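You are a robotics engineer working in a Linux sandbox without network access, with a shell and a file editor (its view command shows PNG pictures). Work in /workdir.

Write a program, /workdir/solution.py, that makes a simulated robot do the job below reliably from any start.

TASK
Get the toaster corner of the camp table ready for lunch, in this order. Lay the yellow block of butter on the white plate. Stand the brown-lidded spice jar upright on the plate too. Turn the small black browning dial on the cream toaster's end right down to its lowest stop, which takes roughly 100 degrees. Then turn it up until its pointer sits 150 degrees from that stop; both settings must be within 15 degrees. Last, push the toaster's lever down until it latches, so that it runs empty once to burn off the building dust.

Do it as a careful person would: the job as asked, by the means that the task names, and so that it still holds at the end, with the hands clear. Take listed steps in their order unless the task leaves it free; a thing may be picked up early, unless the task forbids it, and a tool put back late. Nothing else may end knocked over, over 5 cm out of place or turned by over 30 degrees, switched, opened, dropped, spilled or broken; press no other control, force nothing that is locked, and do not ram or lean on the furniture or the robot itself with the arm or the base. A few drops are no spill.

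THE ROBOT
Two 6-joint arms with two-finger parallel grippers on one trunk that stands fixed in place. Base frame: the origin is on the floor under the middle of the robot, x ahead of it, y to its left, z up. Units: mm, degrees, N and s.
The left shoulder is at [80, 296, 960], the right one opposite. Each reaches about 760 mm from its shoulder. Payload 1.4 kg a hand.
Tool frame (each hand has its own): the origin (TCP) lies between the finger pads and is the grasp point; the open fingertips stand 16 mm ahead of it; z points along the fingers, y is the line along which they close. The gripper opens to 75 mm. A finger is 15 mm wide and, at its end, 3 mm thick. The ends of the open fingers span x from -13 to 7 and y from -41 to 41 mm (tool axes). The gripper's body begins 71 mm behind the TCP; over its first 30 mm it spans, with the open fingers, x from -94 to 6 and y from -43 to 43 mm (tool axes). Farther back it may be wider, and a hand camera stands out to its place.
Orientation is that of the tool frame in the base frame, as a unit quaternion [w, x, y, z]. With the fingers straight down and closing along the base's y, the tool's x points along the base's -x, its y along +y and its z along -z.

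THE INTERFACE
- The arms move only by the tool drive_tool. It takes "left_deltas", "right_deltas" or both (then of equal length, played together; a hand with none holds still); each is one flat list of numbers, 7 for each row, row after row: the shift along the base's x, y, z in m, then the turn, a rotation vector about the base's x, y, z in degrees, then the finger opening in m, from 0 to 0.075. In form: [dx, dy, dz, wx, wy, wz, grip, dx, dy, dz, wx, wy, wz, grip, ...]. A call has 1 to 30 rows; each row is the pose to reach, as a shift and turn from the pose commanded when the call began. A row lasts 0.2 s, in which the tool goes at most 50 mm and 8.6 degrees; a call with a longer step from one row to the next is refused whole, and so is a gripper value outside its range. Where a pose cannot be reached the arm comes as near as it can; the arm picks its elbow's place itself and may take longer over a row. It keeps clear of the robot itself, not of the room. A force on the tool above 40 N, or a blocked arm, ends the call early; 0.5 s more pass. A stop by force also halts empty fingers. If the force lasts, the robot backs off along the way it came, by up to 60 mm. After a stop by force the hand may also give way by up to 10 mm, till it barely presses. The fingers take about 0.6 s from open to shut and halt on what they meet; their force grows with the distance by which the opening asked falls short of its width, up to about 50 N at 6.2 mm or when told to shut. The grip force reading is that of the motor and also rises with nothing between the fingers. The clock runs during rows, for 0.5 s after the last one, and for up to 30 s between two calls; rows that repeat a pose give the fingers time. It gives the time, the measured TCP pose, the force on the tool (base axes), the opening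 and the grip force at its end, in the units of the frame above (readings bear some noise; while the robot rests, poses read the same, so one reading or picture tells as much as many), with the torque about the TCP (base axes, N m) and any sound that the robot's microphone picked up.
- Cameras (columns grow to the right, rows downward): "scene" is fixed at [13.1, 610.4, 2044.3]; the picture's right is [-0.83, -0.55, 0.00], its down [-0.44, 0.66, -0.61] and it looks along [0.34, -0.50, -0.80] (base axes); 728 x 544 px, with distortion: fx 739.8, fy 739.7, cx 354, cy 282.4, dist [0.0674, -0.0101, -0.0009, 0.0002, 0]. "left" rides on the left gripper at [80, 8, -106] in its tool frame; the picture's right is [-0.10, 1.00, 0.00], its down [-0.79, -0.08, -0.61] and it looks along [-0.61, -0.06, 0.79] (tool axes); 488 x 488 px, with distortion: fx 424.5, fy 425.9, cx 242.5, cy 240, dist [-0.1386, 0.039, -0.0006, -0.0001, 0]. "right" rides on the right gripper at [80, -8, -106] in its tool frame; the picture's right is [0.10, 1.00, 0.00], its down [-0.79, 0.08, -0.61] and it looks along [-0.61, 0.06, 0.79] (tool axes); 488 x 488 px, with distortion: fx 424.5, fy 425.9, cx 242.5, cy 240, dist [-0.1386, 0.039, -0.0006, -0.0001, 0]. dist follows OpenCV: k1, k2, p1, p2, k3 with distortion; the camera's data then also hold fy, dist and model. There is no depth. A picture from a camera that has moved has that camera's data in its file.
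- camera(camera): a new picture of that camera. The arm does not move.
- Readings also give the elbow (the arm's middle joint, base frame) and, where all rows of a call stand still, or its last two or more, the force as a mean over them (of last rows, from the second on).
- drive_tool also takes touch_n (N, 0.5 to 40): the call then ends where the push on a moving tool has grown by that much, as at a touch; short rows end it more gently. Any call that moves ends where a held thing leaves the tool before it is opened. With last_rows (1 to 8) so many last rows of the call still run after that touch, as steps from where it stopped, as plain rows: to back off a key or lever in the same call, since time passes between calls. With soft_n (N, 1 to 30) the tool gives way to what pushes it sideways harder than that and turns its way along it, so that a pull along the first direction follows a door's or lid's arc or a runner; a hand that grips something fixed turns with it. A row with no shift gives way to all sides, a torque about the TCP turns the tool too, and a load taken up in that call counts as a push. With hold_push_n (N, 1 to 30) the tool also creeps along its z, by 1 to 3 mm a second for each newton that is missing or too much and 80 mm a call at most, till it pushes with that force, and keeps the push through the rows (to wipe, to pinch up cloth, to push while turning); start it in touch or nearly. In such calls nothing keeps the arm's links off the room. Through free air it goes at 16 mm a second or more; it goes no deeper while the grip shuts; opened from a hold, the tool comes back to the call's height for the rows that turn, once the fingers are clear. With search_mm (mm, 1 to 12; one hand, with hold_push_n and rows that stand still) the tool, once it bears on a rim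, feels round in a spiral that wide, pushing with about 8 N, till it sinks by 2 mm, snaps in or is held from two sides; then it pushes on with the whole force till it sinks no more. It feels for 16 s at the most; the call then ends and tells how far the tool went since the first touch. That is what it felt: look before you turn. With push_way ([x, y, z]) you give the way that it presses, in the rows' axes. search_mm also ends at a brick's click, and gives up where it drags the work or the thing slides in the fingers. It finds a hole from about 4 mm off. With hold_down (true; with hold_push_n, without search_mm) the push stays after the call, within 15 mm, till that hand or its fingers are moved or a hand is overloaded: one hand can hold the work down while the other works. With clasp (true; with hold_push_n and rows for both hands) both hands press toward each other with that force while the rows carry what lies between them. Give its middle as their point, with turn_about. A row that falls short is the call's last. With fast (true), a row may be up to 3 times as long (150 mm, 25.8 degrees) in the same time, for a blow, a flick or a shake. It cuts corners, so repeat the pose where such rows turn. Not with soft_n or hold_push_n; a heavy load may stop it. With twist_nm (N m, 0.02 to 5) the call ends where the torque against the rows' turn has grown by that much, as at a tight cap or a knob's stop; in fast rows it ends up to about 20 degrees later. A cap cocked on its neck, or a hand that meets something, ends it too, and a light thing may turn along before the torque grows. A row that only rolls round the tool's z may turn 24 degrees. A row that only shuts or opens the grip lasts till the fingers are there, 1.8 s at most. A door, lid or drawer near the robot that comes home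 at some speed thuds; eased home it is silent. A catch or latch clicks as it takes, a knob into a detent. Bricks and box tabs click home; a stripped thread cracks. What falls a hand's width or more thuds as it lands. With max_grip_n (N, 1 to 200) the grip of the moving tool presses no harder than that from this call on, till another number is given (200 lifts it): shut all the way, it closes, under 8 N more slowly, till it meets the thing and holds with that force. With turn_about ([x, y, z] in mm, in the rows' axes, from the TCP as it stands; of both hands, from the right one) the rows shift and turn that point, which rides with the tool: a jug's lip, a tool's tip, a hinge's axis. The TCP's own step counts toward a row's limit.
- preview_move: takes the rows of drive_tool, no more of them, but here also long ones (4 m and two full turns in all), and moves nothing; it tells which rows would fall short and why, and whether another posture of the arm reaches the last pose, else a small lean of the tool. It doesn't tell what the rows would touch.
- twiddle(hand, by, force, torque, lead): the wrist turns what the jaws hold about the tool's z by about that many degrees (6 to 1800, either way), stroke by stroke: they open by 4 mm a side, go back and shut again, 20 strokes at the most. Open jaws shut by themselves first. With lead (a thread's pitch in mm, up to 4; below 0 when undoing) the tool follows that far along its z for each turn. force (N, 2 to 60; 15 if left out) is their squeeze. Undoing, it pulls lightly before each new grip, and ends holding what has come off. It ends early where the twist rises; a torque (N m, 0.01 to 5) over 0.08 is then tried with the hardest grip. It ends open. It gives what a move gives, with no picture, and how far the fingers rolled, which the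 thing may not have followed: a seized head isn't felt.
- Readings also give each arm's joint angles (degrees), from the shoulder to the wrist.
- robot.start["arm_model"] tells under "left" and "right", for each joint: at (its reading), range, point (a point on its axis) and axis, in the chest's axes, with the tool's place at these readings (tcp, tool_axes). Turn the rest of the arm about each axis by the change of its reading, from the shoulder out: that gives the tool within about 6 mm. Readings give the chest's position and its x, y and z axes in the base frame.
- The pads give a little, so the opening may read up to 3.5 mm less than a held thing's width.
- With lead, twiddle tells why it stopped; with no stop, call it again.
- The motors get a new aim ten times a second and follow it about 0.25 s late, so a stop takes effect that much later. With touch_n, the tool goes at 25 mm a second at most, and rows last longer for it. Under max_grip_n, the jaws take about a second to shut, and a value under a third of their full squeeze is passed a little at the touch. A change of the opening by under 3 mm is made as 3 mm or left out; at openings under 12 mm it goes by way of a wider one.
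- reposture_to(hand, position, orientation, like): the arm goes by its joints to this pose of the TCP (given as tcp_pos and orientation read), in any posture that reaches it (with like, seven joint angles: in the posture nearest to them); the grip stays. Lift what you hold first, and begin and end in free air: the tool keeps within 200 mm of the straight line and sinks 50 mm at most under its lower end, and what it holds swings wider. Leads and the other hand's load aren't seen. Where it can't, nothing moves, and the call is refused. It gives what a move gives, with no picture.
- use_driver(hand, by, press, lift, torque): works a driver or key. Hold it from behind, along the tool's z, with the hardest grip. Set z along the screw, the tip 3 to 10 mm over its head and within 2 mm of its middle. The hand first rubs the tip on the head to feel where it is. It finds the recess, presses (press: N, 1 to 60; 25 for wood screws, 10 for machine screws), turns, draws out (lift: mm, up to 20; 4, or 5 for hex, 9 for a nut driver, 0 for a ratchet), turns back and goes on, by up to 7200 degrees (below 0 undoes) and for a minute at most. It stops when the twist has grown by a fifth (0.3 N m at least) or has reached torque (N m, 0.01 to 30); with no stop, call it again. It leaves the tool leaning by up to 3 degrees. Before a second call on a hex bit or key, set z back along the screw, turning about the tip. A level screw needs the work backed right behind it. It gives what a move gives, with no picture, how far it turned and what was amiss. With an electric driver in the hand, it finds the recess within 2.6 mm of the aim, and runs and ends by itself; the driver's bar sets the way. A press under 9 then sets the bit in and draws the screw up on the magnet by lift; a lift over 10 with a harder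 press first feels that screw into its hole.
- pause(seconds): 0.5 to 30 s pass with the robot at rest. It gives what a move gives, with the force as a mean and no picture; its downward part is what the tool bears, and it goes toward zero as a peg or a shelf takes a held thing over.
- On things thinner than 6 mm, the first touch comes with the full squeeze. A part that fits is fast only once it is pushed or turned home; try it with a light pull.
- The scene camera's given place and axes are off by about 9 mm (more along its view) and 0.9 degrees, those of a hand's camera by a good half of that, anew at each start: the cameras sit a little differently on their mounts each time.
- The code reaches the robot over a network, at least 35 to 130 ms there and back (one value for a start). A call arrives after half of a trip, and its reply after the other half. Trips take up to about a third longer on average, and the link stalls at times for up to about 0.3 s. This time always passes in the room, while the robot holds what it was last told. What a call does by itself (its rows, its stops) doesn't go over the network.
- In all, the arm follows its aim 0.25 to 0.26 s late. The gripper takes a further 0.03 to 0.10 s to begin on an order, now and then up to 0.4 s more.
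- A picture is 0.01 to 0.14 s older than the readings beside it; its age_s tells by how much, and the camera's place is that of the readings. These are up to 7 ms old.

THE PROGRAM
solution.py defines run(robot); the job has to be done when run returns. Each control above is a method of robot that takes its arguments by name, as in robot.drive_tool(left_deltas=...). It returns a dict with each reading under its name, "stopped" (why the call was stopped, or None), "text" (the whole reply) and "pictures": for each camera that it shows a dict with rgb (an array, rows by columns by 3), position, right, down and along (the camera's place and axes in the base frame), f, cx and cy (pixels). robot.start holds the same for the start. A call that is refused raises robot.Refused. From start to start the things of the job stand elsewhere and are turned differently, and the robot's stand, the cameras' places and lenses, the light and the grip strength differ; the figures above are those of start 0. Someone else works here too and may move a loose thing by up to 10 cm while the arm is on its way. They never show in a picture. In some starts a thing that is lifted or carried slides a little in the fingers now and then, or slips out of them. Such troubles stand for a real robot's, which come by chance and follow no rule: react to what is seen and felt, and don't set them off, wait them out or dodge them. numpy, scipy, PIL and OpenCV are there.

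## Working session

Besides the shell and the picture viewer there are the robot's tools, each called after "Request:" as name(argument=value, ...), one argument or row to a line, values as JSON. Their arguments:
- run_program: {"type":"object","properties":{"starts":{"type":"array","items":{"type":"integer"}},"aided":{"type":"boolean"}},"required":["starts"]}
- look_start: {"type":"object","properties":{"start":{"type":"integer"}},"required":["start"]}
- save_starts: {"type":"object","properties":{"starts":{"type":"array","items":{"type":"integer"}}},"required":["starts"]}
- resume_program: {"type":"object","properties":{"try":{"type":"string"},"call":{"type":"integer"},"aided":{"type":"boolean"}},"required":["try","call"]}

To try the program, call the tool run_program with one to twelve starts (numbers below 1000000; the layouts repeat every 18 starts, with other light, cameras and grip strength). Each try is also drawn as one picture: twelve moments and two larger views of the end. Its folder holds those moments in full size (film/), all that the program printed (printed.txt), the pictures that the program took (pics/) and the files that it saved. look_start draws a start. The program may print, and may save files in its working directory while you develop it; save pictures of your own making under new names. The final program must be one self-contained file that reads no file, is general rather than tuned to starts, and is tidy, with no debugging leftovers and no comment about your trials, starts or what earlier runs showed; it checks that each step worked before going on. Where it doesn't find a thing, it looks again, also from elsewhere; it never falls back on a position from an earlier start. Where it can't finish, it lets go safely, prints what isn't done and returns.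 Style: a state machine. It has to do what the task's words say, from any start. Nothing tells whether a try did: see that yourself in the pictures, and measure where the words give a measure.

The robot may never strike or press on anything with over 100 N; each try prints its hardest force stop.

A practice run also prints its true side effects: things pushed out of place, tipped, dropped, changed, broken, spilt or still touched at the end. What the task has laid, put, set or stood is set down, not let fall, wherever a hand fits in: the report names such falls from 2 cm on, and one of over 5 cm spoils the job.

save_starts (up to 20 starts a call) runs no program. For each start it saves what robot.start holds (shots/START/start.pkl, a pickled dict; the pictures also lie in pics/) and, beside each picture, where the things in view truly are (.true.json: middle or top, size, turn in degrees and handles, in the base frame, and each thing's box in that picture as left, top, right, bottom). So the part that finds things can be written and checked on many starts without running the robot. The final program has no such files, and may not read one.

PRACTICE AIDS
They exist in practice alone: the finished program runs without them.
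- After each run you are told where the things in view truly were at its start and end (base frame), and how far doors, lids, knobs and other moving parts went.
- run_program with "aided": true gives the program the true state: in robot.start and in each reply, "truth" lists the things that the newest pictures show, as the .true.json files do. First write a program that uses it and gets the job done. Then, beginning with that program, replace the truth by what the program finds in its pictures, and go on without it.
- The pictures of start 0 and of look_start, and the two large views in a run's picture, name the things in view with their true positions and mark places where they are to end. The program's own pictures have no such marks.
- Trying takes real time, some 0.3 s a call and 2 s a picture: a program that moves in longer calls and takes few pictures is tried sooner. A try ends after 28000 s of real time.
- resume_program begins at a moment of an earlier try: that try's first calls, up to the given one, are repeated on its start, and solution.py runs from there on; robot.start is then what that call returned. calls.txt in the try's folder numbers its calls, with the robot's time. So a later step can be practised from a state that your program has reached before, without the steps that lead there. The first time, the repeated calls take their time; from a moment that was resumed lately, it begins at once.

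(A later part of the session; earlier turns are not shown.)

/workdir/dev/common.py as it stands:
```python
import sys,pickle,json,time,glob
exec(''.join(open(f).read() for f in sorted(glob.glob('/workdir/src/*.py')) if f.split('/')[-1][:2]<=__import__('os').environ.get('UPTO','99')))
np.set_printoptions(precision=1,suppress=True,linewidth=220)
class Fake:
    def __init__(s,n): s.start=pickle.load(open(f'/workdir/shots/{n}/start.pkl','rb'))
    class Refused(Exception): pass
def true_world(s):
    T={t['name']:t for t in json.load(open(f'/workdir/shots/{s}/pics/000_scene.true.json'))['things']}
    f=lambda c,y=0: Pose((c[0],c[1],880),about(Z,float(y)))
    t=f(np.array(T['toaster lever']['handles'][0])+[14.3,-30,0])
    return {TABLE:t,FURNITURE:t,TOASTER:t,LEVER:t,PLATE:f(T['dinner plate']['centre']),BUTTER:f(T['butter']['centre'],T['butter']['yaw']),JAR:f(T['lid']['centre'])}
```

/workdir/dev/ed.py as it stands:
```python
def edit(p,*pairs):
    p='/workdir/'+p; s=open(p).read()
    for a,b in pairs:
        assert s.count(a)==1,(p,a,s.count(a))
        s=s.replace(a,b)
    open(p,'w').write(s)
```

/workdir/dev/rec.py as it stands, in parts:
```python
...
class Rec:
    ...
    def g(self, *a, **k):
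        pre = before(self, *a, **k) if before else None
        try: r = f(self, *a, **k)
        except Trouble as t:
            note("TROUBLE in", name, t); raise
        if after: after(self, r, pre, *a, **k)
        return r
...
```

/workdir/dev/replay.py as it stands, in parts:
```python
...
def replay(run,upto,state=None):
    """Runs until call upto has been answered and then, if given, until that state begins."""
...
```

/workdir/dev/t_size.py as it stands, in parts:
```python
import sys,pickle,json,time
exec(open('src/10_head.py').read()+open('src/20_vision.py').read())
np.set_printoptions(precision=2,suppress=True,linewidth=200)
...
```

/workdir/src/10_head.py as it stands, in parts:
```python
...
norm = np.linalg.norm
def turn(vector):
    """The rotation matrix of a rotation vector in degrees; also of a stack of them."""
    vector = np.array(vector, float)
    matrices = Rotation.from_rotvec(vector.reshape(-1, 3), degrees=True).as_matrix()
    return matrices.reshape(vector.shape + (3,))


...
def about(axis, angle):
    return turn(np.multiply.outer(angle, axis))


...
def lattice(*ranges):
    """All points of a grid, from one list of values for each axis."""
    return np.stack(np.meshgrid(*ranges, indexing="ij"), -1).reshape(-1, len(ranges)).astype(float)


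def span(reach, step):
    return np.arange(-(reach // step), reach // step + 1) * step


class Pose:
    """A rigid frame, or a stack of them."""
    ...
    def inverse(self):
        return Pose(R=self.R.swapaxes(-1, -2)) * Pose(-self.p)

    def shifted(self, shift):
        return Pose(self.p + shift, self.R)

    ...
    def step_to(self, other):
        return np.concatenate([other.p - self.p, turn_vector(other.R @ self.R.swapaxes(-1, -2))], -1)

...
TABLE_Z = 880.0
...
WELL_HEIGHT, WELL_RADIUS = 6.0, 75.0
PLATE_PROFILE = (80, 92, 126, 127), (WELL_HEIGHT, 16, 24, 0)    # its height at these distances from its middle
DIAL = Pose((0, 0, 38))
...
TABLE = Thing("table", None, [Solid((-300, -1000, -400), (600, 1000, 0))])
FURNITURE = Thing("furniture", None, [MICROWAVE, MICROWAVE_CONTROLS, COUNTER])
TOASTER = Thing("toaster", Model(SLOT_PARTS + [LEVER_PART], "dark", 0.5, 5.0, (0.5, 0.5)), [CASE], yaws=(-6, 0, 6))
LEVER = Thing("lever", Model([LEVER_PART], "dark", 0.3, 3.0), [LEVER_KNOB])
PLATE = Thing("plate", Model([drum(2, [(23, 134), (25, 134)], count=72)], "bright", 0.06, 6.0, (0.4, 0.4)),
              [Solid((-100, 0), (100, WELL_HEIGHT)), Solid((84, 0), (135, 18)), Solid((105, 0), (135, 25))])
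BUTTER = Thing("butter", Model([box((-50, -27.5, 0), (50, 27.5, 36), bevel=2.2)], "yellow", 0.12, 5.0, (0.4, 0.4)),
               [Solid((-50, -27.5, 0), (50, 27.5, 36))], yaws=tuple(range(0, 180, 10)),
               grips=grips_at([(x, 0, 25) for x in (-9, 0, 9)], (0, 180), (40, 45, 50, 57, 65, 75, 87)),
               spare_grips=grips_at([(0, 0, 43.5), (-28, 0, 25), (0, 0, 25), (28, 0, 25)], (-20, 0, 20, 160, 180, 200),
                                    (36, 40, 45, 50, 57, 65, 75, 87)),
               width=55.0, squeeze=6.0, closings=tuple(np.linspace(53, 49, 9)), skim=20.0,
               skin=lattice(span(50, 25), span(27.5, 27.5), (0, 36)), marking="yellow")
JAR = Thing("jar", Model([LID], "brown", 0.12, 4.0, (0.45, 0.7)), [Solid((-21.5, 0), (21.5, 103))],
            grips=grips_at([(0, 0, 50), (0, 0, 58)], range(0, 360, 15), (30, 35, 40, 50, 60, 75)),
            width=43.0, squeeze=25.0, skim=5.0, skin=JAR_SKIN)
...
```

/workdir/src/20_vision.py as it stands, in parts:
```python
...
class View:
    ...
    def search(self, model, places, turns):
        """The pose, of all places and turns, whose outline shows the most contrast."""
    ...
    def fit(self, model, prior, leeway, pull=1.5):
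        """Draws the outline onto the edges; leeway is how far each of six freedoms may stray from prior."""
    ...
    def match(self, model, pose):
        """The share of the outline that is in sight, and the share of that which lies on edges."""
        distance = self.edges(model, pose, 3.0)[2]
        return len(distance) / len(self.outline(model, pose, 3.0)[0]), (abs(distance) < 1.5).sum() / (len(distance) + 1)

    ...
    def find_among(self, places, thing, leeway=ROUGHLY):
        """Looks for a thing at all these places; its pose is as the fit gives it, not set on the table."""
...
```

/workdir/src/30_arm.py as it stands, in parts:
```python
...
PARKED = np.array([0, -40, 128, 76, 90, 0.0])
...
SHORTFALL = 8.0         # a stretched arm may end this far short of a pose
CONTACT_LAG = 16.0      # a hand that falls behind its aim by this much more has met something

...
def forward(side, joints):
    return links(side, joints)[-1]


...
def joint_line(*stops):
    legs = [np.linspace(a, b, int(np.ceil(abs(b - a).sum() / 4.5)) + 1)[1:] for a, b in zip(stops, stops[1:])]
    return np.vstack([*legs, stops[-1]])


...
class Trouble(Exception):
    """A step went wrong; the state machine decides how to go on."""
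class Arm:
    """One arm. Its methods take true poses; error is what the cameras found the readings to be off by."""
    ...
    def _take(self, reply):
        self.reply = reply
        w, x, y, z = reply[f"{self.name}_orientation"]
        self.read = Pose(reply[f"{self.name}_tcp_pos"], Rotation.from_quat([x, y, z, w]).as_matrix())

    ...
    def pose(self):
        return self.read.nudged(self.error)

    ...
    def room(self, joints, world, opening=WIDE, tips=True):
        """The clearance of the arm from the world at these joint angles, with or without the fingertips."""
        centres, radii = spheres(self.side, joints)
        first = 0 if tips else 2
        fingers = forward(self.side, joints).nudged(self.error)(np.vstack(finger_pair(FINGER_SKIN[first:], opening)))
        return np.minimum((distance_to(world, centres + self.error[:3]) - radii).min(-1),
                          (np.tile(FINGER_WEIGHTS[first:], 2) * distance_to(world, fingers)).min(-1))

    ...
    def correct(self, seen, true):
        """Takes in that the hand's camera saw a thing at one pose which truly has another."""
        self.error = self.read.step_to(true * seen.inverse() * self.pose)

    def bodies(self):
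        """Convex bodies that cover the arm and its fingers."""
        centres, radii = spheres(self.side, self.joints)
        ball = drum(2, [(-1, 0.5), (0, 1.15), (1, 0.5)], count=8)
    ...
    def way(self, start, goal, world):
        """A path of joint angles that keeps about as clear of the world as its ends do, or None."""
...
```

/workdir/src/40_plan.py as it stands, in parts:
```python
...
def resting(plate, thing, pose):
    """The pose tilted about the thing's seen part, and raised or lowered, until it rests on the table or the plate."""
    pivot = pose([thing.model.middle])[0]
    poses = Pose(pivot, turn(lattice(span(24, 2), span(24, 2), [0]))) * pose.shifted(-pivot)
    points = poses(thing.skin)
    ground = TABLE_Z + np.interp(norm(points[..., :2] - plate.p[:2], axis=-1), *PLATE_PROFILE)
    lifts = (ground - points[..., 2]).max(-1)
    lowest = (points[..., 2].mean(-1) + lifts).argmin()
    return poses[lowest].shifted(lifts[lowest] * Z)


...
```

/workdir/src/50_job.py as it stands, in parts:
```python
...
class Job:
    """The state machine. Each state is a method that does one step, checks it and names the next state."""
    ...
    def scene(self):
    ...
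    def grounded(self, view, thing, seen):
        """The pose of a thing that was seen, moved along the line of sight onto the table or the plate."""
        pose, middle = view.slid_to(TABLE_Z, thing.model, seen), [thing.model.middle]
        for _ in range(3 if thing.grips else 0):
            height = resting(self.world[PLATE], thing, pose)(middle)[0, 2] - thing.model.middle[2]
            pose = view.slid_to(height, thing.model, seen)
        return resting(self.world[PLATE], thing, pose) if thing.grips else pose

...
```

```bash
cd /workdir; cat dev/build.sh dev/rec.py dev/x_slip.py dev/x_nudge.py dev/replay.py dev/ed.py; ls dev; ls runs | tail -30
```

```text
#!/bin/sh
cd /workdir; cat src/*.py $@ > solution.py; python3 -c "import ast;ast.parse(open('solution.py').read())"


# ======================================================================= practice recorder
import pickle, time, traceback
np.set_printoptions(precision=1, suppress=True, linewidth=200)
LOG, NOTES = [], []
def note(*a): NOTES.append(f"[{len(LOG)}] " + " ".join(str(x) for x in a))
class Rec:
    def __init__(s, robot):
        s._r = robot; s.start = robot.start; s.Refused = robot.Refused
        if "left" not in (s.start.get("pictures") or {}) or "left_opening" not in s.start:
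            s.start = dict(robot.pause(seconds=0.5)); s.start["pictures"] = {h: robot.camera(camera=h)["pictures"][h] for h in SIDES}
    def __getattr__(s, name):
        f = getattr(s._r, name)
        def call(**kw):
            r = f(**kw); LOG.append(dict(call=name, kw=kw, reply=r)); return r
        return call
def _wrap(cls, name, after=None, before=None):
    f = getattr(cls, name)
    def g(self, *a, **k):
        pre = before(self, *a, **k) if before else None
        try: r = f(self, *a, **k)
        except Trouble as t:
            note("TROUBLE in", name, t); raise
        if after: after(self, r, pre, *a, **k)
        return r
    setattr(cls, name, g)
def _follow(s, r, pre, path, *a, **k):
    q = np.atleast_2d(path)[-1]; off = forward(s.side, q).step_to(s.read); h = s.name; R = s.reply
    LOG[-1].update(arm=h, want=q, aim=s.aim, slack=s.slack, error=s.error.copy())
    snd = [l for l in R["text"].split("\n") if "sound" in l.lower() or "click" in l.lower() or "thud" in l.lower()]
    note(f" {h[0]} t{R['time']:.0f} n{len(np.atleast_2d(path))} at", s.pose.p.round(), "off", off, "dq", q - pre, "strain", s.strain, "F", np.round(R[h + "_wrist_force"]), "gap", s.gap, R[h + "_finger_force"], *snd)
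_wrap(Arm, "follow", _follow, lambda s, *a, **k: s.joints)
def _view(s, r, pre):
    LOG[-1].update(arm=s.name, camera=(r.camera.p, r.camera.R), gap=s.gap)
    if pre is None and s.mount is not None: note("  mount", s.name, s.given_mount.step_to(s.mount))
_wrap(Arm, "view", _view, lambda s: s.mount)
_wrap(Arm, "correct", lambda s, r, pre, *a: note("  correct", s.name, "by", s.error - pre, "error", s.error), lambda s, *a: s.error.copy())
def _locate(s, r, pre, model, *a, **k):
    if LOG: LOG[-1].setdefault("fits", []).append((model.parts, model.colour, model.contrast, r and (r.p, r.R), (s.camera.p, s.camera.R), s.hidden)); LOG[-1]['white'] = s.white
    note("  locate", model.colour, len(model.parts), r and (r.p.round(1), round(float(r.yaw), 1), np.round(s.match(model, r), 2).tolist()))
_wrap(View, "confirm", _locate)
_wrap(View, "pointer", lambda s, r, pre, *a: note("  pointer", r))
for _s in State:
    if hasattr(Job, _s.name.lower()): _wrap(Job, _s.name.lower(), before=lambda s, n=_s.name: note("==", n, *(() if n != "PICK" else (s.transfer.thing.name, s.transfer.arm.name, round(s.transfer.rating), "goal", s.transfer.goal.p))))
def _held(arm, tag):
    arm.view(); LOG[-1].update(held=tag, hand=(arm.pose.p, arm.pose.R), grip=(JOB.transfer.grip.p, JOB.transfer.grip.R), thing=JOB.transfer.thing.name)
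    T = LOG[-1]["reply"].get("truth") or []
    if isinstance(T, dict): T = T.get("things") or sum((v if isinstance(v, list) else v.get("things", []) for v in T.values()), [])
    for t in T:
        if t["name"] == {"butter": "butter", "jar": "lid", "fallen jar": "lid"}[JOB.transfer.thing.name]:
            note("  HELD", tag, t["name"], "centre-tcp", np.array(t["centre"]) - arm.pose.p, "tilt", t["tilt"], "foot", t["foot_top_z"], "box", t.get("box"), "gap", arm.gap)
_wrap(Job, 'set_down', before=lambda s: _held(s.arm, "carried"))
_wrap(Job, 'carry', before=lambda s: _held(s.arm, "lifted"))
_wrap(Job, 'lower', lambda s, *a, **k: _held(s.arm, "lowered"))
_wrap(Arm, 'grasp', lambda s, *a: _held(s, "gripped"))
def run(robot):
    global JOB
    job = JOB = Job(Rec(robot))
    try: globals().get("experiment", Job.run)(job)
    except Exception: print(traceback.format_exc()); note(traceback.format_exc())
    finally:
        open("notes.txt", "w").write("\n".join(NOTES) + "\n"); pickle.dump(LOG, open("log.pkl", "wb")); pickle.dump(job.robot.start, open("start.pkl", "wb"))


def truth_of(reply, name):
    return next((t for t in reply.get("truth") or [] if t["name"] == name), None)
_carry = Job.carry
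def _slip_carry(job):
    t = job.transfer; arm = t.arm
    if DROPS.get(t.thing) and t.goal.p[2] > 883:
        where = DROPS[t.thing].pop(0)
        _, low, high = carry_way(arm, job.world, t.thing, t.grip, arm.pose * t.grip.inverse(), t.goal)
        if len(low.p) > 1: arm.glide(*low[1:] * t.grip)
        arm.glide(*high[:max(1, int(where * len(high.p)))] * t.grip)
        print("DROP", t.thing.name, where); note("DROP", t.thing.name, where)
        arm.set_fingers(t.thing.width + 8); arm.set_fingers(t.thing.closings[0], t.thing.squeeze); job.check_hold()
        if job.has_slid():
            print("slid"); t.goal = raised(t.thing, arm.pose * t.grip.inverse(), 0.0); return State.SET_DOWN
    return _carry(job)
Job.carry = _slip_carry
_choose = Job.choose
def _choose2(job):
    job.scene(); r = LOG[-1]["reply"]; P = truth_of(r, "dinner plate"); out = []
    for th, n in ((BUTTER, "butter"), (JAR, "lid"), (FALLEN_JAR, "lid")):
        T = truth_of(r, n)
        if th in job.world and T and P:
            w = job.world[th]
            out.append(f"{th.name} rel plate {(w([th.model.middle])[0] - job.world[PLATE].p - 12 * Z).round()} true {np.array(T['centre']) - P['centre']} yaw {w.yaw:.0f}/{T['yaw']} tilt {np.degrees(np.arccos(min(w.R[2, 2], 1))):.0f}/{T['tilt']}")
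    print("   ", " | ".join(out))
    s = _choose(job)
    if s is State.PICK: t = job.transfer; print("    plan", t.thing.name, t.arm.name, round(t.rating), "grip", t.grip.p, (t.goal.p - job.world[PLATE].p).round())
    return s if s is State.PICK else State.END
Job.choose = _choose2
def experiment(job):
    global DROPS
    rng = np.random.default_rng(int(abs(job.robot.start["left_tcp_pos"][0] * 10)) + SEED)
    DROPS = {BUTTER: [round(rng.uniform(0.2, 0.9), 2)], JAR: [round(rng.uniform(0.3, 1), 2), 0.0]}
    job.run()
SEED = 0

_plan_next = plan_next
NUDGED = []
def plan_next(arms, world, thing):
    plan = _plan_next(arms, world, thing)
    if plan and plan.thing is BUTTER and not NUDGED:
        for a in (20, -20):
            g = Pose(plan.grip.p, about(Z, a) @ plan.grip.R)
            if rate_holds(plan.arm, world, world[BUTTER], g[None])[0] > 8:
                plan.grip = g; NUDGED.append(a); print("NUDGE", a); break
    return plan
exec(open('/workdir/dev/t_plan.py').read().split("if __name__")[0])
import os
class Stop(BaseException): pass
class Replay:
    class Refused(Exception): pass
    def __init__(s,run,upto):
        s.L=pickle.load(open(f'/workdir/runs/{run}/log.pkl','rb')); s.i=0; s.upto=upto
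        f=f'/workdir/runs/{run}/start.pkl'
        s.start=pickle.load(open(f if os.path.exists(f) else f"/workdir/shots/{run.split('start')[1]}/start.pkl",'rb'))
    def __getattr__(s,name):
        def call(**kw):
            if s.i>=s.upto: raise Stop()
            e=s.L[s.i]; s.i+=1
            assert e['call']==name,(s.i,name,e['call'])
            return e['reply']
        return call
def replay(run,upto,state=None):
    """Runs until call upto has been answered and then, if given, until that state begins."""
    job=Job(Replay(run,upto))
    if state:
        f=getattr(job,state)
        def g():
            if job.robot.i>=upto: raise Stop()
            return f()
        setattr(job,state,g)
    try: job.run()
    except Stop: pass
    return job
def edit(p,*pairs):
    p='/workdir/'+p; s=open(p).read()
    for a,b in pairs:
        assert s.count(a)==1,(p,a,s.count(a))
        s=s.replace(a,b)
    open(p,'w').write(s)
ba.py
build.sh
common.py
e1.py
e2.py
e3.py
ed.py
handshape.py
kin.py
kin0.py
kin_lib.py
lib.py
lying_data.py
m0.png
m1.png
m2.png
mont.py
n.sh
overlay.py
rec.py
replay.py
slots.py
slots2.py
summ.py
t_all.py
t_anchor.py
t_but.py
t_cams.py
t_case.py
t_close.py
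t_depth.py
t_dial.py
t_dial2.py
t_dial3.py
t_finger.py
t_flat.py
t_glint.py
t_glint2.py
t_grips.py
t_hand.py
t_held.py
t_held2.py
t_knob.py
t_lag.py
t_land.py
t_level.py
t_lid.py
t_log.py
t_look.py
t_lying.py
t_moved.py
t_over.py
t_park.py
t_plan.py
t_play.py
t_push.py
t_retry.py
t_retry2.py
t_scene.py
t_shape.py
t_size.py
t_skew.py
t_slide.py
t_stats.py
t_strokes.py
t_tiles.py
t_tiles2.py
t_way.py
tr.sh
v.png
v2.png
vis.py
x_base.py
x_drop.py
x_grip.py
x_land.py
x_lever1.py
x_lever2.py
x_look.py
x_nudge.py
x_shape.py
x_slip.py
037_start1008
037_start1009
037_start1010
037_start1011
038_start1010
039_start1010
040_start1010
041_start1011
042_start1010
043_start1002
043_start1009
043_start1010
043_start1011
044_start1012
044_start1013
044_start1014
044_start1015
044_start1016
044_start1017
044_start1018
044_start1019
044_start1020
044_start1021
044_start1022
044_start1023
045_start1014
046_start1014
047_start1013
047_start1014
047_start1016
```

```bash
cd /workdir; dev/build.sh dev/rec.py; cat runs/047_start1013/printed.txt | head -50; grep -n "DROP" runs/047_start1013/notes.txt; awk '/DROP butter/{f=1} f' runs/047_start1013/notes.txt | cut -c1-220 | head -120
```

```text
    butter rel plate [ -29. -231.    6.] true [ -31. -233.    6.] yaw 124/-56.0 tilt 0/0 | jar rel plate [ -65. -360.   84.] true [ -66. -362.   82.] yaw 2/-9.0 tilt 0/0
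NUDGE 20
    plan butter left 21 grip [ 0.  0. 25.] [10. 26.  6.]
PICK: the butter is 53 mm from where it was
    butter rel plate [ -90. -184.    6.] true [ -92. -186.    6.] yaw 126/-55.0 tilt 0/0 | jar rel plate [ -65. -360.   84.] true [ -66. -362.   82.] yaw 3/-9.0 tilt 0/0
    plan butter left 21 grip [ 0.  0. 25.] [10. 26.  6.]
DROP butter 0.32
CARRY: the butter has slipped out of the fingers
    butter rel plate [ -88. -140.    6.] true [ -89. -139.   18.] yaw 133/-47.0 tilt 0/32 | jar rel plate [ -65. -360.   84.] true [ -66. -362.   82.] yaw -1/-9.0 tilt 0/0
    plan butter left 4 grip [ 0.  0. 25.] [ -75. -193.    0.]
PICK: the butter is not in sight where it was
    butter rel plate [ -90. -143.    6.] true [ -90. -142.   17.] yaw 135/-45.0 tilt 0/29 | jar rel plate [ -65. -360.   84.] true [ -66. -362.   82.] yaw -2/-9.0 tilt 0/0
    plan butter left 7 grip [ 0.  0. 25.] [ -75. -193.    0.]
PICK: the butter is not in sight where it was
PARK: the left arm finds no clear way
PARK: the left arm finds no clear way
PARK: the left arm finds no clear way
not done: butter laid on the plate; spice jar stood on the plate; dial turned down to its stop; dial turned up by 150 degrees; lever latched
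56:[43] DROP butter 0.32
[43] DROP butter 0.32
[44]  l t105 n2 at [392. -10. 944.] off [-5.   2.6 -5.   0.8  1.4 -0.4] dq [0. 0. 0. 0. 0. 0.] strain [-0.1 -0.8 -1.1 -2.2  0.2  0.3] F [-0.  1. -1.] gap 62.7 0.0
[45]  l t107 n8 at [395. -12. 945.] off [ 2.1 -1.5  1.1 -0.2 -0.6  0.1] dq [0. 0. 0. 0. 0. 0.] strain [-0.2 -0.9 -0.9 -1.8 -0.1  0.3] F [-1.  0. -1.] gap 52.8 0.2
[45] == RECOVER
[46]  l t108 n2 at [395. -12. 946.] off [ 0.7 -0.2  0.2 -0.2 -0.2  0.2] dq [0. 0. 0. 0. 0. 0.] strain [-0.2 -0.9 -1.1 -1.5 -0.2  0.1] F [-1. -0. -0.] gap 74.9 0.1
[47]  l t111 n11 at [ 364.   20. 1016.] off [-0.4 -1.5  1.   2.2  2.3 -0.9] dq [ -0.8 -11.4  -1.7  13.2  -0.5  -0.7] strain [-0.2 -3.   4.9 -5.2  0.3  0.7] F [-2.  0. -4.] gap 74.9 0.1
[47] == PARK
[49]  l t121 n41 at [178. 305. 991.] off [-1.6  1.8 -5.3  0.2 -0.4  0.7] dq [-40.9 -50.4  37.4  30.    7.8   8.6] strain [ 0.4  0.1 -0.6 -0.1 -0.   0.6] F [ 2. -2.  2.] gap 74.9 0.1
[49] == SURVEY
[50]   locate dark 3 (array([626.8, -78.7, 880.1]), 0.4, [0.75, 0.95])
[50]   locate bright 1 (array([473.9, 124. , 880.2]), -1.2, [0.72, 0.72])
[50]   locate yellow 1 (array([384.3, -18.7, 876.2]), 133.2, [1.0, 0.55])
[50] == INSPECT
[51]   locate brown 1 (array([ 409.9, -233.4,  883.2]), 0.7, [1.0, 0.93])
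[51]   locate brown 1 (array([ 383.5, -299.4,  885.6]), -113.8, [1.0, 0.62])
[52]  r t127 n20 at [ 308. -292. 1062.] off [ 3.8  0.3 -2.7 -0.1  0.5 -0.6] dq [ -0.6  26.6 -32.3  -1.4  -7.9 -13.4] strain [ 0.1 -0.3  0.   0.2 -0.3 -0.2] F [-3.  0. -3.] gap 75.0 0.0
[53] == PARK
[54]  r t132 n20 at [ 176. -300.  982.] off [-3.4  0.4  0.8  0.2 -0.4  0.7] dq [  0.7 -26.3  31.5   1.6   7.7  13.5] strain [ 0.2  0.6 -0.  -0.4  0.2  0.6] F [ 1. -2. -0.] gap 75.0 0.0
[54]   locate brown 1 (array([ 398.7, -245.4,  883.2]), -2.6, [1.0, 0.93])
[54]   locate brown 1 (array([ 408.2, -237.7,  878.7]), -1.0, [1.0, 0.93])
[55] == CHOOSE
[55] == PICK butter left 4 goal [398.7 -69.  880. ]
[57]  l t149 n48 at [369.  15. 965.] off [-0.2 -6.3 -2.8  0.8  0.6 -0.8] dq [ 38.7  56.1 -34.8 -32.8 -18.2 -27.9] strain [-0.4 -1.7  1.4 -1.3 -0.2  0.7] F [-4.  2. -1.] gap 74.9 0.0
[58]   locate yellow 1 (array([388.1, -23.7, 877.4]), 141.6, [0.92, 0.43])
[58]   correct left by [11.2  3.8  5.8  3.4  5.3 -8.5] error [13.4  7.2 14.6  3.6  3.9 -4.4]
[59]  l t150 n4 at [372.  21. 961.] off [-0.3  5.3  1.4 -0.5 -0.4  0.1] dq [  2.6  -8.   15.4 -17.2   6.6  10.1] strain [ 0.1 -0.6  0.2 -0.5  0.1  0.9] F [ 6. -4.  0.] gap 74.9 0.1
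[60]  l t151 n1 at [371.  16. 958.] off [-0.5  0.4 -1.7  0.3  0.2 -0. ] dq [ 0.7  1.3 -1.5  0.7  0.5  0.4] strain [ 0.  -0.8  0.2 -0.7  0.   1. ] F [-6.  5. -2.] gap 74.9 0.1
[61]  l t153 n4 at [381.  -1. 932.] off [ 1.6  0.8  2.3 -0.  -0.1  0.3] dq [ 1.2  5.2  0.4 -6.1  0.7  1.1] strain [ 0.2 -0.7  0.6 -1.  -0.1  0.9] F [-0.  1.  1.] gap 74.9 0.2
[62]   locate yellow 1 None
[62] TROUBLE in pick the butter is not in sight where it was
[62] == RECOVER
[63]  l t154 n2 at [381.  -1. 932.] off [-0.4  1.  -0.2 -0.1  0.  -0.2] dq [0. 0. 0. 0. 0. 0.] strain [ 0.2 -0.7  0.5 -1.  -0.1  0.9] F [-0.  1.  1.] gap 74.9 0.2
[64]  l t157 n11 at [ 364.   36. 1002.] off [-0.3 -0.9 -3.4  0.7  0.2 -0.4] dq [ -2.8 -10.9  -4.3  15.6  -1.7  -2.3] strain [-0.3 -0.7  0.2 -0.3 -0.3  0.3] F [-2. -1. -2.] gap 74.9 0.1
[64] == PARK
[66]  l t169 n53 at [192. 307. 999.] off [ 1.2  0.  -3.2 -0.5  0.6 -0.1] dq [-40.2 -44.1  24.5  39.4  11.6  19.2] strain [ 0.4 -1.3 -0.2  0.3  0.4  0.9] F [-1. -1. -1.] gap 74.9 0.1
[66] == SURVEY
[67]   locate dark 3 (array([626.9, -78.9, 879.9]), 0.4, [0.75, 0.95])
[67]   locate bright 1 (array([474.2, 124.6, 881.1]), -1.3, [0.72, 0.77])
[67]   locate yellow 1 (array([380.8, -23.9, 872. ]), 135.1, [1.0, 0.64])
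[67] == INSPECT
[68]   locate brown 1 (array([ 409.8, -233.4,  883.2]), 1.3, [1.0, 0.93])
[68]   locate brown 1 (array([ 383.5, -297.7,  886.3]), -113.9, [1.0, 0.58])
[69]  r t174 n19 at [ 309. -291. 1061.] off [ 5.1 -0.  -4.2 -0.   0.5 -0.6] dq [ -0.6  26.3 -31.4  -1.7  -7.6 -13.2] strain [ 0.2 -0.5 -0.1  0.4 -0.1  0. ] F [-2.  0. -2.] gap 75.0 0.0
[70] == PARK
[71]  r t179 n20 at [ 175. -299.  983.] off [-4.1  1.8  1.9  0.1 -0.6  0.4] dq [  0.8 -26.5  31.2   2.    7.8  13.5] strain [-0.6  0.7 -0.  -0.4 -0.2 -0.5] F [ 2. -1.  2.] gap 75.0 0.1
[71]   locate brown 1 (array([ 399.1, -245.4,  882.8]), -0.6, [1.0, 0.93])
[71]   locate brown 1 (array([ 408.2, -237.5,  878.8]), -1.6, [1.0, 0.96])
[72] == CHOOSE
[72] == PICK butter left 7 goal [398.7 -69.  880. ]
[74]  l t198 n52 at [367.   6. 976.] off [-3.3 -3.1  2.9  0.3 -0.  -0.5] dq [ 44.7  54.4 -33.8 -34.5  -6.  -14.7] strain [-0.3 -1.   0.5 -0.6  0.1  0.8] F [-3.  2. -1.] gap 74.9 0.2
[75]   locate yellow 1 (array([393.4,  -4.8, 893.4]), 128.3, [0.74, 0.63])
[75]   correct left by [  5.8   9.7 -16.5 -19.3  12.2   6.7] error [ 19.3  16.9  -1.9 -15.7  16.2   2.4]
[76]  l t200 n8 at [373.   8. 964.] off [ 0.3  2.7  0.5 -0.2  0.2  0.4] dq [  9.7   7.4 -10.6  10.2  21.3  -5.5] strain [-0.1 -0.9  0.5 -0.7  0.2  0.4] F [-2.  6. -3.] gap 74.9 0.1
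[77]  l t202 n4 at [380.  -7. 933.] off [ 1.5  0.6  0.3 -0.3  0.   0.2] dq [ 0.7  4.4  1.1 -5.4  0.4  0.2] strain [ 0.2 -0.8  0.4 -0.5  0.4  0.4] F [1. 1. 1.] gap 74.9 0.0
[78]   locate yellow 1 None
[78] TROUBLE in pick the butter is not in sight where it was
[78] == RECOVER
[79]  l t203 n2 at [380.  -7. 932.] off [-0.1  1.7  0.2 -0.1  0.1 -0.2] dq [0. 0. 0. 0. 0. 0.] strain [ 0.2 -0.8  0.4 -0.4  0.4  0.4] F [0. 0. 1.] gap 74.9 0.1
[80]  l t206 n11 at [ 364.   22. 1007.] off [-2.  -0.1 -3.2  0.8  0.3 -0.5] dq [-0.9 -7.5 -7.2 14.4 -0.3 -0.8] strain [-0.3 -0.4 -0.1 -0.3 -0.1  0.2] F [-1.  0. -3.] gap 74.9 0.0
[80] == PARK
[80] TROUBLE in park the left arm finds no clear way
[80] == RECOVER
[81]  l t207 n2 at [ 364.   22. 1007.] off [ 0.  -0.1  0.1 -0.  -0.2  0.1] dq [0. 0. 0. 0. 0. 0.] strain [-0.4 -0.3 -0.2 -0.2 -0.3  0.1] F [-0. -0. -2.] gap 74.9 0.2
[82]  l t210 n11 at [ 351.   49. 1080.] off [-0.5 -0.7 -5.5  0.9  0.6 -0.7] dq [ -1.   -2.3 -15.4  17.5  -0.4  -0.9] strain [-0.1 -0.4 -0.7  0.1  0.1  0.6] F [-4.  2. -6.] gap 74.9 0.1
[82] == PARK
[82] TROUBLE in park the left arm finds no clear way
[82] == RECOVER
[83]  l t211 n2 at [ 351.   49. 1080.] off [ 0.3  0.2  0.5 -0.1 -0.1  0.1] dq [0. 0. 0. 0. 0. 0.] strain [-0.1 -0.4 -0.6  0.1  0.1  0.5] F [-1. -0. -2.] gap 74.9 0.0
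[84]  l t212 n3 at [ 350.   50. 1080.] off [-0.7  0.9 -0.1  0.4  0.2 -0.4] dq [0. 0. 0. 0. 0. 0.] strain [-0.  -0.   0.1 -0.4  0.   0.3] F [ 2. -2.  2.] gap 74.9 0.1
[84] == PARK
[84] TROUBLE in park the left arm finds no clear way
[84] == GIVE_UP
[84] == RECOVER
[85]  l t213 n2 at [ 350.   50. 1080.] off [-0.   0.1 -0.   0.   0.   0. ] dq [0. 0. 0. 0. 0. 0.] strain [-0.   0.   0.  -0.3  0.   0.4] F [ 1. -2.  2.] gap 74.9 0.1
[86]  l t215 n3 at [ 349.   51. 1081.] off [-1.   0.9  0.7  0.4  0.3 -0.2] dq [0. 0. 0. 0. 0. 0.] strain [-0.  -0.2  0.6 -0.8  0.   0.1] F [ 0. -2.  1.] gap 74.9 0.1
[86] == PARK
[86] TROUBLE in park the left arm finds no clear way
```

```bash
cd /workdir; cat runs/047_start1016/printed.txt | head -50; cat dev/t_plan.py | head -60
```

```text
    butter rel plate [ -35. -232.    6.] true [ -38. -230.    6.] yaw 28/-153.0 tilt 0/0 | jar rel plate [ -57. -362.   84.] true [ -61. -360.   82.] yaw 1/89.0 tilt 0/0
NUDGE -20
    plan butter left 18 grip [ 0.  0. 25.] [-10.  26.   6.]
    butter rel plate [ -36. -232.    6.] true [ -39. -230.    6.] yaw 13/-167.0 tilt 0/0 | jar rel plate [ -57. -362.   84.] true [ -61. -360.   82.] yaw 2/89.0 tilt 0/0
    plan butter left 21 grip [ 0.  0. 25.] [-10.  26.   6.]
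DROP butter 0.73
slid
    butter rel plate [-58. -39.  21.] true [-57. -38.  22.] yaw 12/-163.0 tilt 10/10 | jar rel plate [ -57. -362.   84.] true [ -61. -360.   82.] yaw 2/89.0 tilt 0/0
    plan butter left 13 grip [ 0.  0. 25.] [ 0. 28.  6.]
    butter rel plate [-1. 28. 12.] true [ 0. 28. 12.] yaw 7/-174.0 tilt 0/0 | jar rel plate [ -57. -362.   84.] true [ -61. -360.   82.] yaw 2/89.0 tilt 0/0
done: butter laid on the plate
    plan jar left 23 grip [ 0.  0. 58.] [ 12. -40.   6.]
PICK: the jar is 20 mm from where it was
    butter rel plate [-1. 28. 12.] true [ 0. 28. 12.] yaw 6/-174.0 tilt 0/0 | jar rel plate [ -57. -362.   84.] true [ -61. -360.   82.] yaw 3/89.0 tilt 0/0
    plan jar left 23 grip [ 0.  0. 58.] [ 12. -40.   6.]
DROP jar 0.44
slid
    butter rel plate [-1. 28. 12.] true [ 0. 28. 12.] yaw 6/-174.0 tilt 0/0 | fallen jar rel plate [ -94. -236.   10.] true [ -92. -230.   10.] yaw -132/142.0 tilt 16/90
CHOOSE: neither arm can take the fallen jar where it belongs
    butter rel plate [-1. 28. 12.] true [ 0. 28. 12.] yaw 7/-174.0 tilt 0/0 | fallen jar rel plate [ -93. -236.   10.] true [ -92. -230.   10.] yaw -131/142.0 tilt 16/90
CHOOSE: neither arm can take the fallen jar where it belongs
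    butter rel plate [-1. 28. 12.] true [ 0. 28. 12.] yaw 6/-174.0 tilt 0/0 | fallen jar rel plate [ -94. -236.   10.] true [ -92. -230.   10.] yaw -132/142.0 tilt 16/90
CHOOSE: neither arm can take the fallen jar where it belongs
    butter rel plate [-1. 28. 12.] true [ 0. 28. 12.] yaw 6/-174.0 tilt 0/0 | fallen jar rel plate [ -99. -229.    9.] true [ -92. -230.   10.] yaw -124/142.0 tilt 14/90
CHOOSE: neither arm can take the fallen jar where it belongs
    butter rel plate [-1. 28. 12.] true [ 0. 28. 12.] yaw 7/-174.0 tilt 0/0 | fallen jar rel plate [ -93. -235.   10.] true [ -92. -230.   10.] yaw -131/142.0 tilt 16/90
CHOOSE: neither arm can take the fallen jar where it belongs
    butter rel plate [-1. 28. 12.] true [ 0. 28. 12.] yaw 7/-174.0 tilt 0/0 | fallen jar rel plate [ -94. -235.   10.] true [ -92. -230.   10.] yaw -132/142.0 tilt 16/90
CHOOSE: neither arm can take the fallen jar where it belongs
not done: spice jar stood on the plate; dial turned down to its stop; dial turned up by 150 degrees; lever latched
exec(open('/workdir/dev/common.py').read())
def desc(t,w):
    if t is None: return 'NONE'
    a=w[t.thing]*t.grip; b=t.goal*t.grip; z=a.R[:,2]
    hold=squared(t.thing,t.grip); r,lo,hi=carry_way(t.arm,w,t.thing,hold,a*hold.inverse(),t.goal); b=t.goal*hold
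    return f"{t.thing.name} {t.arm.name:5s} r{t.rating:4.0f} pitch{np.degrees(np.arcsin(-z[2])):3.0f} z{t.grip.p[2]:.0f} sh{t.grip.p[0]*np.sign(t.grip.R[0,2]):3.0f} sk{wrap(bearing(t.grip.R[:,1])-90,180)*(t.thing is not JAR):3.0f} head{bearing(a.R[:,1])-90:5.0f}->{bearing(b.R[:,1])-90:5.0f} sp{t.arm.solve(a)[1]:4.0f},{t.arm.solve(b)[1]:4.0f} at{(t.goal.p-w[PLATE].p)[:2] if norm(t.goal.p-w[PLATE].p)<100 else ('TABLE',t.goal.p[:2])} way{r:3.0f} low{len(lo.p)} high{len(hi.p)} h{hi[0](t.thing.skin)[:,2].min()-880:.0f} gate{hi.p[0,0]-w[TABLE].p[0]+275:.0f}"
if __name__=='__main__':
  for s in range(18):
    w=true_world(s); arms=[Arm(Fake(s),h) for h in SIDES]
    for th in (BUTTER,JAR):
        for k in range(3):
            t0=time.time(); t=plan_next(arms,w,th); print(s,desc(t,w),round(time.time()-t0,1))
            if t is None: break
            w[th]=t.goal
            if t.goal.p[2]>885: break
```

```bash
cd /workdir; cat dev/common.py; python3 - <<'E'
import re,glob,numpy as np
by=[];er=[]
for f in sorted(glob.glob('/workdir/runs/04[3-4]*/notes.txt')+glob.glob('/workdir/runs/03[4-7]*/notes.txt')):
    for l in open(f):
        m=re.search(r'correct (\w+) by \[(.*?)\] error \[(.*?)\]',l)
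        if m:
            b=np.array(m[2].split(),float); e=np.array(m[3].split(),float)
            by.append((np.linalg.norm(b[3:]),f)); er.append((np.linalg.norm(e[3:]),f))
print(len(by)); 
print(np.percentile([b[0] for b in by],[50,90,99,100]), np.percentile([b[0] for b in er],[50,90,99,100]))
print(sorted(by)[-8:]); print(sorted(er)[-8:])
E
```

```text
import sys,pickle,json,time,glob
exec(''.join(open(f).read() for f in sorted(glob.glob('/workdir/src/*.py')) if f.split('/')[-1][:2]<=__import__('os').environ.get('UPTO','99')))
np.set_printoptions(precision=1,suppress=True,linewidth=220)
class Fake:
    def __init__(s,n): s.start=pickle.load(open(f'/workdir/shots/{n}/start.pkl','rb'))
    class Refused(Exception): pass
def true_world(s):
    T={t['name']:t for t in json.load(open(f'/workdir/shots/{s}/pics/000_scene.true.json'))['things']}
    f=lambda c,y=0: Pose((c[0],c[1],880),about(Z,float(y)))
    t=f(np.array(T['toaster lever']['handles'][0])+[14.3,-30,0])
    return {TABLE:t,FURNITURE:t,TOASTER:t,LEVER:t,PLATE:f(T['dinner plate']['centre']),BUTTER:f(T['butter']['centre'],T['butter']['yaw']),JAR:f(T['lid']['centre'])}
799
[0.51961524 2.53691946 5.8125987  7.31641989] [2.93598365 5.8154902  7.33351212 9.28708781]
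[(np.float64(5.881326381013046), '/workdir/runs/034_start40/notes.txt'), (np.float64(5.933801479658719), '/workdir/runs/035_start40/notes.txt'), (np.float64(6.159545437773797), '/workdir/runs/037_start1011/notes.txt'), (np.float64(6.205642593640081), '/workdir/runs/037_start1010/notes.txt'), (np.float64(6.774215821775979), '/workdir/runs/037_start1009/notes.txt'), (np.float64(6.774215821775979), '/workdir/runs/043_start1009/notes.txt'), (np.float64(7.128113354878695), '/workdir/runs/034_start33/notes.txt'), (np.float64(7.316419889536139), '/workdir/runs/043_start1011/notes.txt')]
[(np.float64(7.334848328356899), '/workdir/runs/037_start1011/notes.txt'), (np.float64(7.339618518697004), '/workdir/runs/037_start1009/notes.txt'), (np.float64(7.339618518697004), '/workdir/runs/037_start1009/notes.txt'), (np.float64(7.339618518697004), '/workdir/runs/043_start1009/notes.txt'), (np.float64(7.403377607551839), '/workdir/runs/037_start1011/notes.txt'), (np.float64(7.410802925459562), '/workdir/runs/037_start1011/notes.txt'), (np.float64(7.478636239315294), '/workdir/runs/037_start1011/notes.txt'), (np.float64(9.287087810503355), '/workdir/runs/037_start1011/notes.txt')]
```

```bash
cd /workdir; cat > /tmp/a.py <<'E'
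exec(open('/workdir/dev/replay.py').read())
L=pickle.load(open('/workdir/runs/047_start1013/log.pkl','rb'))
st=pickle.load(open('/workdir/runs/047_start1013/start.pkl','rb'))
class F:
    start=st
arm=Arm(F,'left'); arm._take(L[85]['reply']); arm.error=np.array([19.3,16.9,-1.9,-15.7,16.2,2.4])
t=Pose((626.9,-78.9,880),about(Z,0.4))
w={TABLE:t,FURNITURE:t,TOASTER:t,LEVER:t,PLATE:Pose((474.2,124.6,880)),BUTTER:Pose((384,-18,880),about(Z,135.)),JAR:Pose((408,-237,880))}
print(arm.joints, arm.room(np.array([arm.joints,PARKED]),w))
p=joint_line(arm.joints,PARKED); print(arm.room(p,w))
print(arm.way(arm.joints,PARKED,w) is None)
arm.error=np.array([2,3,8,0,-1,4.]); print(arm.room(np.array([arm.joints,PARKED]),w)); print(arm.room(p,w)); print(arm.way(arm.joints,PARKED,w) is None)
E
python3 /tmp/a.py
```

```text
[ 53.4  17.8  62.2  79.5 104.6 -22.9] [119.1  12.6]
[112.8 106.8 101.3  96.1  91.5  87.4  83.9  81.2  79.1  77.8  77.   66.7  56.5  46.6  36.8  27.2  17.8   8.6  -0.3  -3.5   0.2  -8.7 -11.8 -10.4 -19.1 -21.3 -22.4 -31.1 -30.8 -36.2 -44.8 -40.8 -34.9 -28.7 -22.4 -19.6
 -27.  -27.5 -20.6 -21.1 -27.7 -29.2 -22.1 -15.3  -8.5  -1.7   5.2  11.3  12.6  12.6]
True
[140.4  55.2]
[134.4 128.8 123.5 118.7 114.4 110.5 107.2 104.5 102.4 101.  100.2 100.1  95.2  85.4  76.1  67.5  59.8  53.3  48.5  45.9  43.4  38.3  35.8  31.6  26.1  24.4  18.4  12.1  13.1   5.   -1.4   4.3  10.1  16.1  14.1  10.
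  10.1  10.2   3.7   1.1   7.5  14.3  21.3  28.2  35.3  40.4  45.3  50.3  55.2  55.2]
False
```

```bash
cd /workdir; cat > dev/t_lean.py <<'E'
exec(open('/workdir/dev/common.py').read())
import os
cases=[]
for f in sorted(glob.glob('/workdir/runs/*/log.pkl')):
    run=f.split('/')[-2]
    if int(run[:3])<20: continue
    p=open(f.replace('log.pkl','printed.txt')).read() if os.path.exists(f.replace('log.pkl','printed.txt')) else ''
    if 'DROP' not in p: continue
    L=pickle.load(open(f,'rb')); last=None
    for i,e in enumerate(L):
        if e['call']=='camera' and e['kw']['camera']=='scene' and e['reply'].get('truth'):
            T={t['name']:t for t in e['reply']['truth']}
            if 'butter' in T and 'dinner plate' in T and T['butter']['tilt']>3 and T['butter']['foot_top_z'][0]<905:
                key=tuple(np.round(np.array(T['butter']['centre'])/4))
                if key!=last:
                    print(run,i,np.array(T['butter']['centre'])-T['dinner plate']['centre'],T['butter']['yaw'],T['butter']['tilt'],T['butter']['foot_top_z'])
                    cases.append((run,i,e))
                last=key
pickle.dump(cases,open('/tmp/lean.pkl','wb'))
E
python3 dev/t_lean.py
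```

```text
021_start16 43 [ -13. -170.   21.] 105.0 16 [880.0, 946.0]
021_start16 57 [ -23. -165.   23.] 116.0 17 [881.0, 949.0]
047_start1013 49 [ -89. -139.   18.] -47.0 32 [880.0, 940.0]
047_start1013 66 [ -90. -142.   17.] -45.0 29 [880.0, 938.0]
047_start1014 90 [-23. -39.  19.] 37.0 8 [886.0, 937.0]
047_start1016 65 [-57. -38.  22.] -163.0 10 [886.0, 941.0]
047_start1016 79 [-59. -36.  38.] -163.0 11 [902.0, 958.0]
```

```bash
cd /workdir; python3 - <<'E'
exec(open('dev/ed.py').read())
edit('src/30_arm.py',
('''        self.error = self.read.step_to(true * seen.inverse() * self.pose)
''','''        error = self.read.step_to(true * seen.inverse() * self.pose)
        if norm(error[3:]) > MOST_ERROR:
            raise Trouble(f"what the {self.name} hand sees does not lie as it was thought to")
        self.error = error
'''),
('''CONTACT_LAG = 16.0 ''','''MOST_ERROR = 12.0       # the readings are never off by more degrees than this
CONTACT_LAG = 16.0 '''))
E
cat > dev/t_lean2.py <<'E'
exec(open('/workdir/dev/common.py').read())
cases=pickle.load(open('/tmp/lean.pkl','rb'))
def mk(run,e):
    st=pickle.load(open(f"/workdir/shots/0/start.pkl",'rb'))
    class F:
        start=st
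        class Refused(Exception): pass
        def camera(s,camera): return e['reply']
    job=Job(F())
    for a in job.arms: a.read=forward(a.side,PARKED)
    v=job.scene(); seen=v.find_among(job.places,TOASTER,(40,40,40,.7,.7,5)); job.scene_excess+=seen.p[2]-TABLE_Z
    v=job.scene(); job.world[PLATE]=job.grounded(v,PLATE,v.find_among(job.places,PLATE))
    return job,v
if __name__=='__main__':
  for run,i,e in cases:
    T={t['name']:t for t in e['reply']['truth']}
    job,v=mk(run,e); seen=v.find_among(job.places,BUTTER)
    if seen is None: print(run,'none'); continue
    t0=time.time(); g=job.grounded(v,BUTTER,seen); t1=time.time()-t0
    f=v.fit(BUTTER.model,g,(20,20,5,15,15,10))
    print(run,i,'true',np.array(T['butter']['centre'])-T['dinner plate']['centre'],T['butter']['yaw'],T['butter']['tilt'],'| est',g([BUTTER.model.middle])[0]-job.world[PLATE].p-12*Z,round(g.yaw),round(np.degrees(np.arccos(min(g.R[2,2],1)))),g.R[:2,2]*10,'match',np.round(v.match(BUTTER.model,seen)[1],2),'| refit',f([BUTTER.model.middle])[0]-job.world[PLATE].p-12*Z,round(f.yaw),round(np.degrees(np.arccos(min(f.R[2,2],1)))),f.R[:2,2]*10,np.round(v.match(BUTTER.model,f)[1],2),round(t1,2))
E
python3 dev/t_lean2.py
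```

```text
021_start16 43 true [ -13. -170.   21.] 105.0 16 | est [ -17.3 -166.1   16.9] 99 12 [ 0.3 -2.1] match 0.66 | refit [ -17.6 -168.    17.6] 104 15 [-0.1 -2.7] 0.94 0.01
021_start16 57 true [ -23. -165.   23.] 116.0 17 | est [ -24.3 -162.7   16.9] 104 13 [ 0.7 -2.1] match 0.48 | refit [ -24.8 -159.5   16.4] 110 18 [-1.2 -2.8] 0.58 0.01
047_start1013 49 true [ -89. -139.   18.] -47.0 32 | est [ -88.1 -140.3    6. ] 133 0 [0. 0.] match 0.55 | refit [ -93.4 -146.6    2.6] 134 29 [-3.5 -3.4] 0.88 0.01
047_start1013 66 true [ -90. -142.   17.] -45.0 29 | est [ -89.7 -143.3    6. ] 135 0 [0. 0.] match 0.64 | refit [ -94.1 -148.8    3.3] 137 27 [-3.2 -3.3] 0.92 0.0
047_start1014 90 true [-23. -39.  19.] 37.0 8 | est [-24.3 -40.3  18.8] 41 7 [0.7 1. ] match 0.81 | refit [-23.6 -37.9  20.8] 37 9 [0.2 1.6] 0.87 0.01
047_start1016 65 true [-57. -38.  22.] -163.0 10 | est [-57.7 -39.5  20.9] 12 10 [1.7 0.3] match 0.88 | refit [-57.1 -39.4  20.6] 18 11 [1.8 0.8] 0.96 0.01
047_start1016 79 true [-59. -36.  38.] -163.0 11 | est [-54.7 -25.   20.4] 12 9 [1.4 0.7] match 0.8 | refit [-54.3 -25.3  20.3] 17 8 [1.2 0.6] 0.82 0.01
```

```bash
cd /workdir; cp -r src /tmp/src_before; python3 - <<'E'
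exec(open('dev/ed.py').read())
edit('src/10_head.py',
("PLATE_PROFILE = (80, 92, 126, 127), (WELL_HEIGHT, 16, 24, 0)","PLATE_PROFILE = (80, 92, 132, 133), (WELL_HEIGHT, 16, 25, 0)"),
("skin=lattice(span(50, 25), span(27.5, 27.5), (0, 36))","skin=lattice(span(50, 12.5), span(27.5, 13.75), (0, 36))"))
edit('src/40_plan.py',
('''    poses = Pose(pivot, turn(lattice(span(24, 2), span(24, 2), [0]))) * pose.shifted(-pivot)
''','''    tilts = lattice(span(34, 2), span(34, 2), [0])
    poses = Pose(pivot, turn(tilts)) * pose.shifted(-pivot)
'''),
("    lowest = (points[..., 2].mean(-1) + lifts).argmin()","    lowest = (points[..., 2].mean(-1) + lifts + 0.07 * norm(tilts, axis=1)).argmin()"))
E
python3 dev/t_lean2.py
```

```text
021_start16 43 true [ -13. -170.   21.] 105.0 16 | est [ -18.2 -168.3   19.4] 99 16 [ 0.3 -2.8] match 0.66 | refit [ -18.3 -169.9   19.6] 104 15 [-0.3 -2.6] 0.94 0.03
021_start16 57 true [ -23. -165.   23.] 116.0 17 | est [ -25.6 -166.3   21. ] 105 16 [-0.3 -2.8] match 0.48 | refit [ -26.1 -162.8   20.4] 110 19 [-1.4 -3. ] 0.55 0.03
047_start1013 49 true [ -89. -139.   18.] -47.0 32 | est [ -86.5 -137.9   10.8] 133 8 [1. 1.] match 0.55 | refit [ -85.9 -137.1   10.5] 134 7 [0.5 1. ] 0.53 0.03
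047_start1013 66 true [ -90. -142.   17.] -45.0 29 | est [ -89.7 -143.3    6. ] 135 0 [0. 0.] match 0.64 | refit [ -94.1 -148.8    3.3] 137 27 [-3.2 -3.3] 0.92 0.03
047_start1014 90 true [-23. -39.  19.] 37.0 8 | est [-24.3 -40.3  18.8] 41 7 [0.7 1. ] match 0.81 | refit [-23.6 -37.9  20.8] 37 9 [0.2 1.6] 0.87 0.03
047_start1016 65 true [-57. -38.  22.] -163.0 10 | est [-57.8 -39.8  21.3] 12 10 [1.7 0.3] match 0.88 | refit [-57.2 -39.6  21. ] 18 12 [1.8 0.8] 0.96 0.03
047_start1016 79 true [-59. -36.  38.] -163.0 11 | est [-54.7 -25.   20.4] 12 8 [1.4 0.3] match 0.8 | refit [-54.4 -25.2  20.2] 17 8 [1.3 0.5] 0.82 0.03
```

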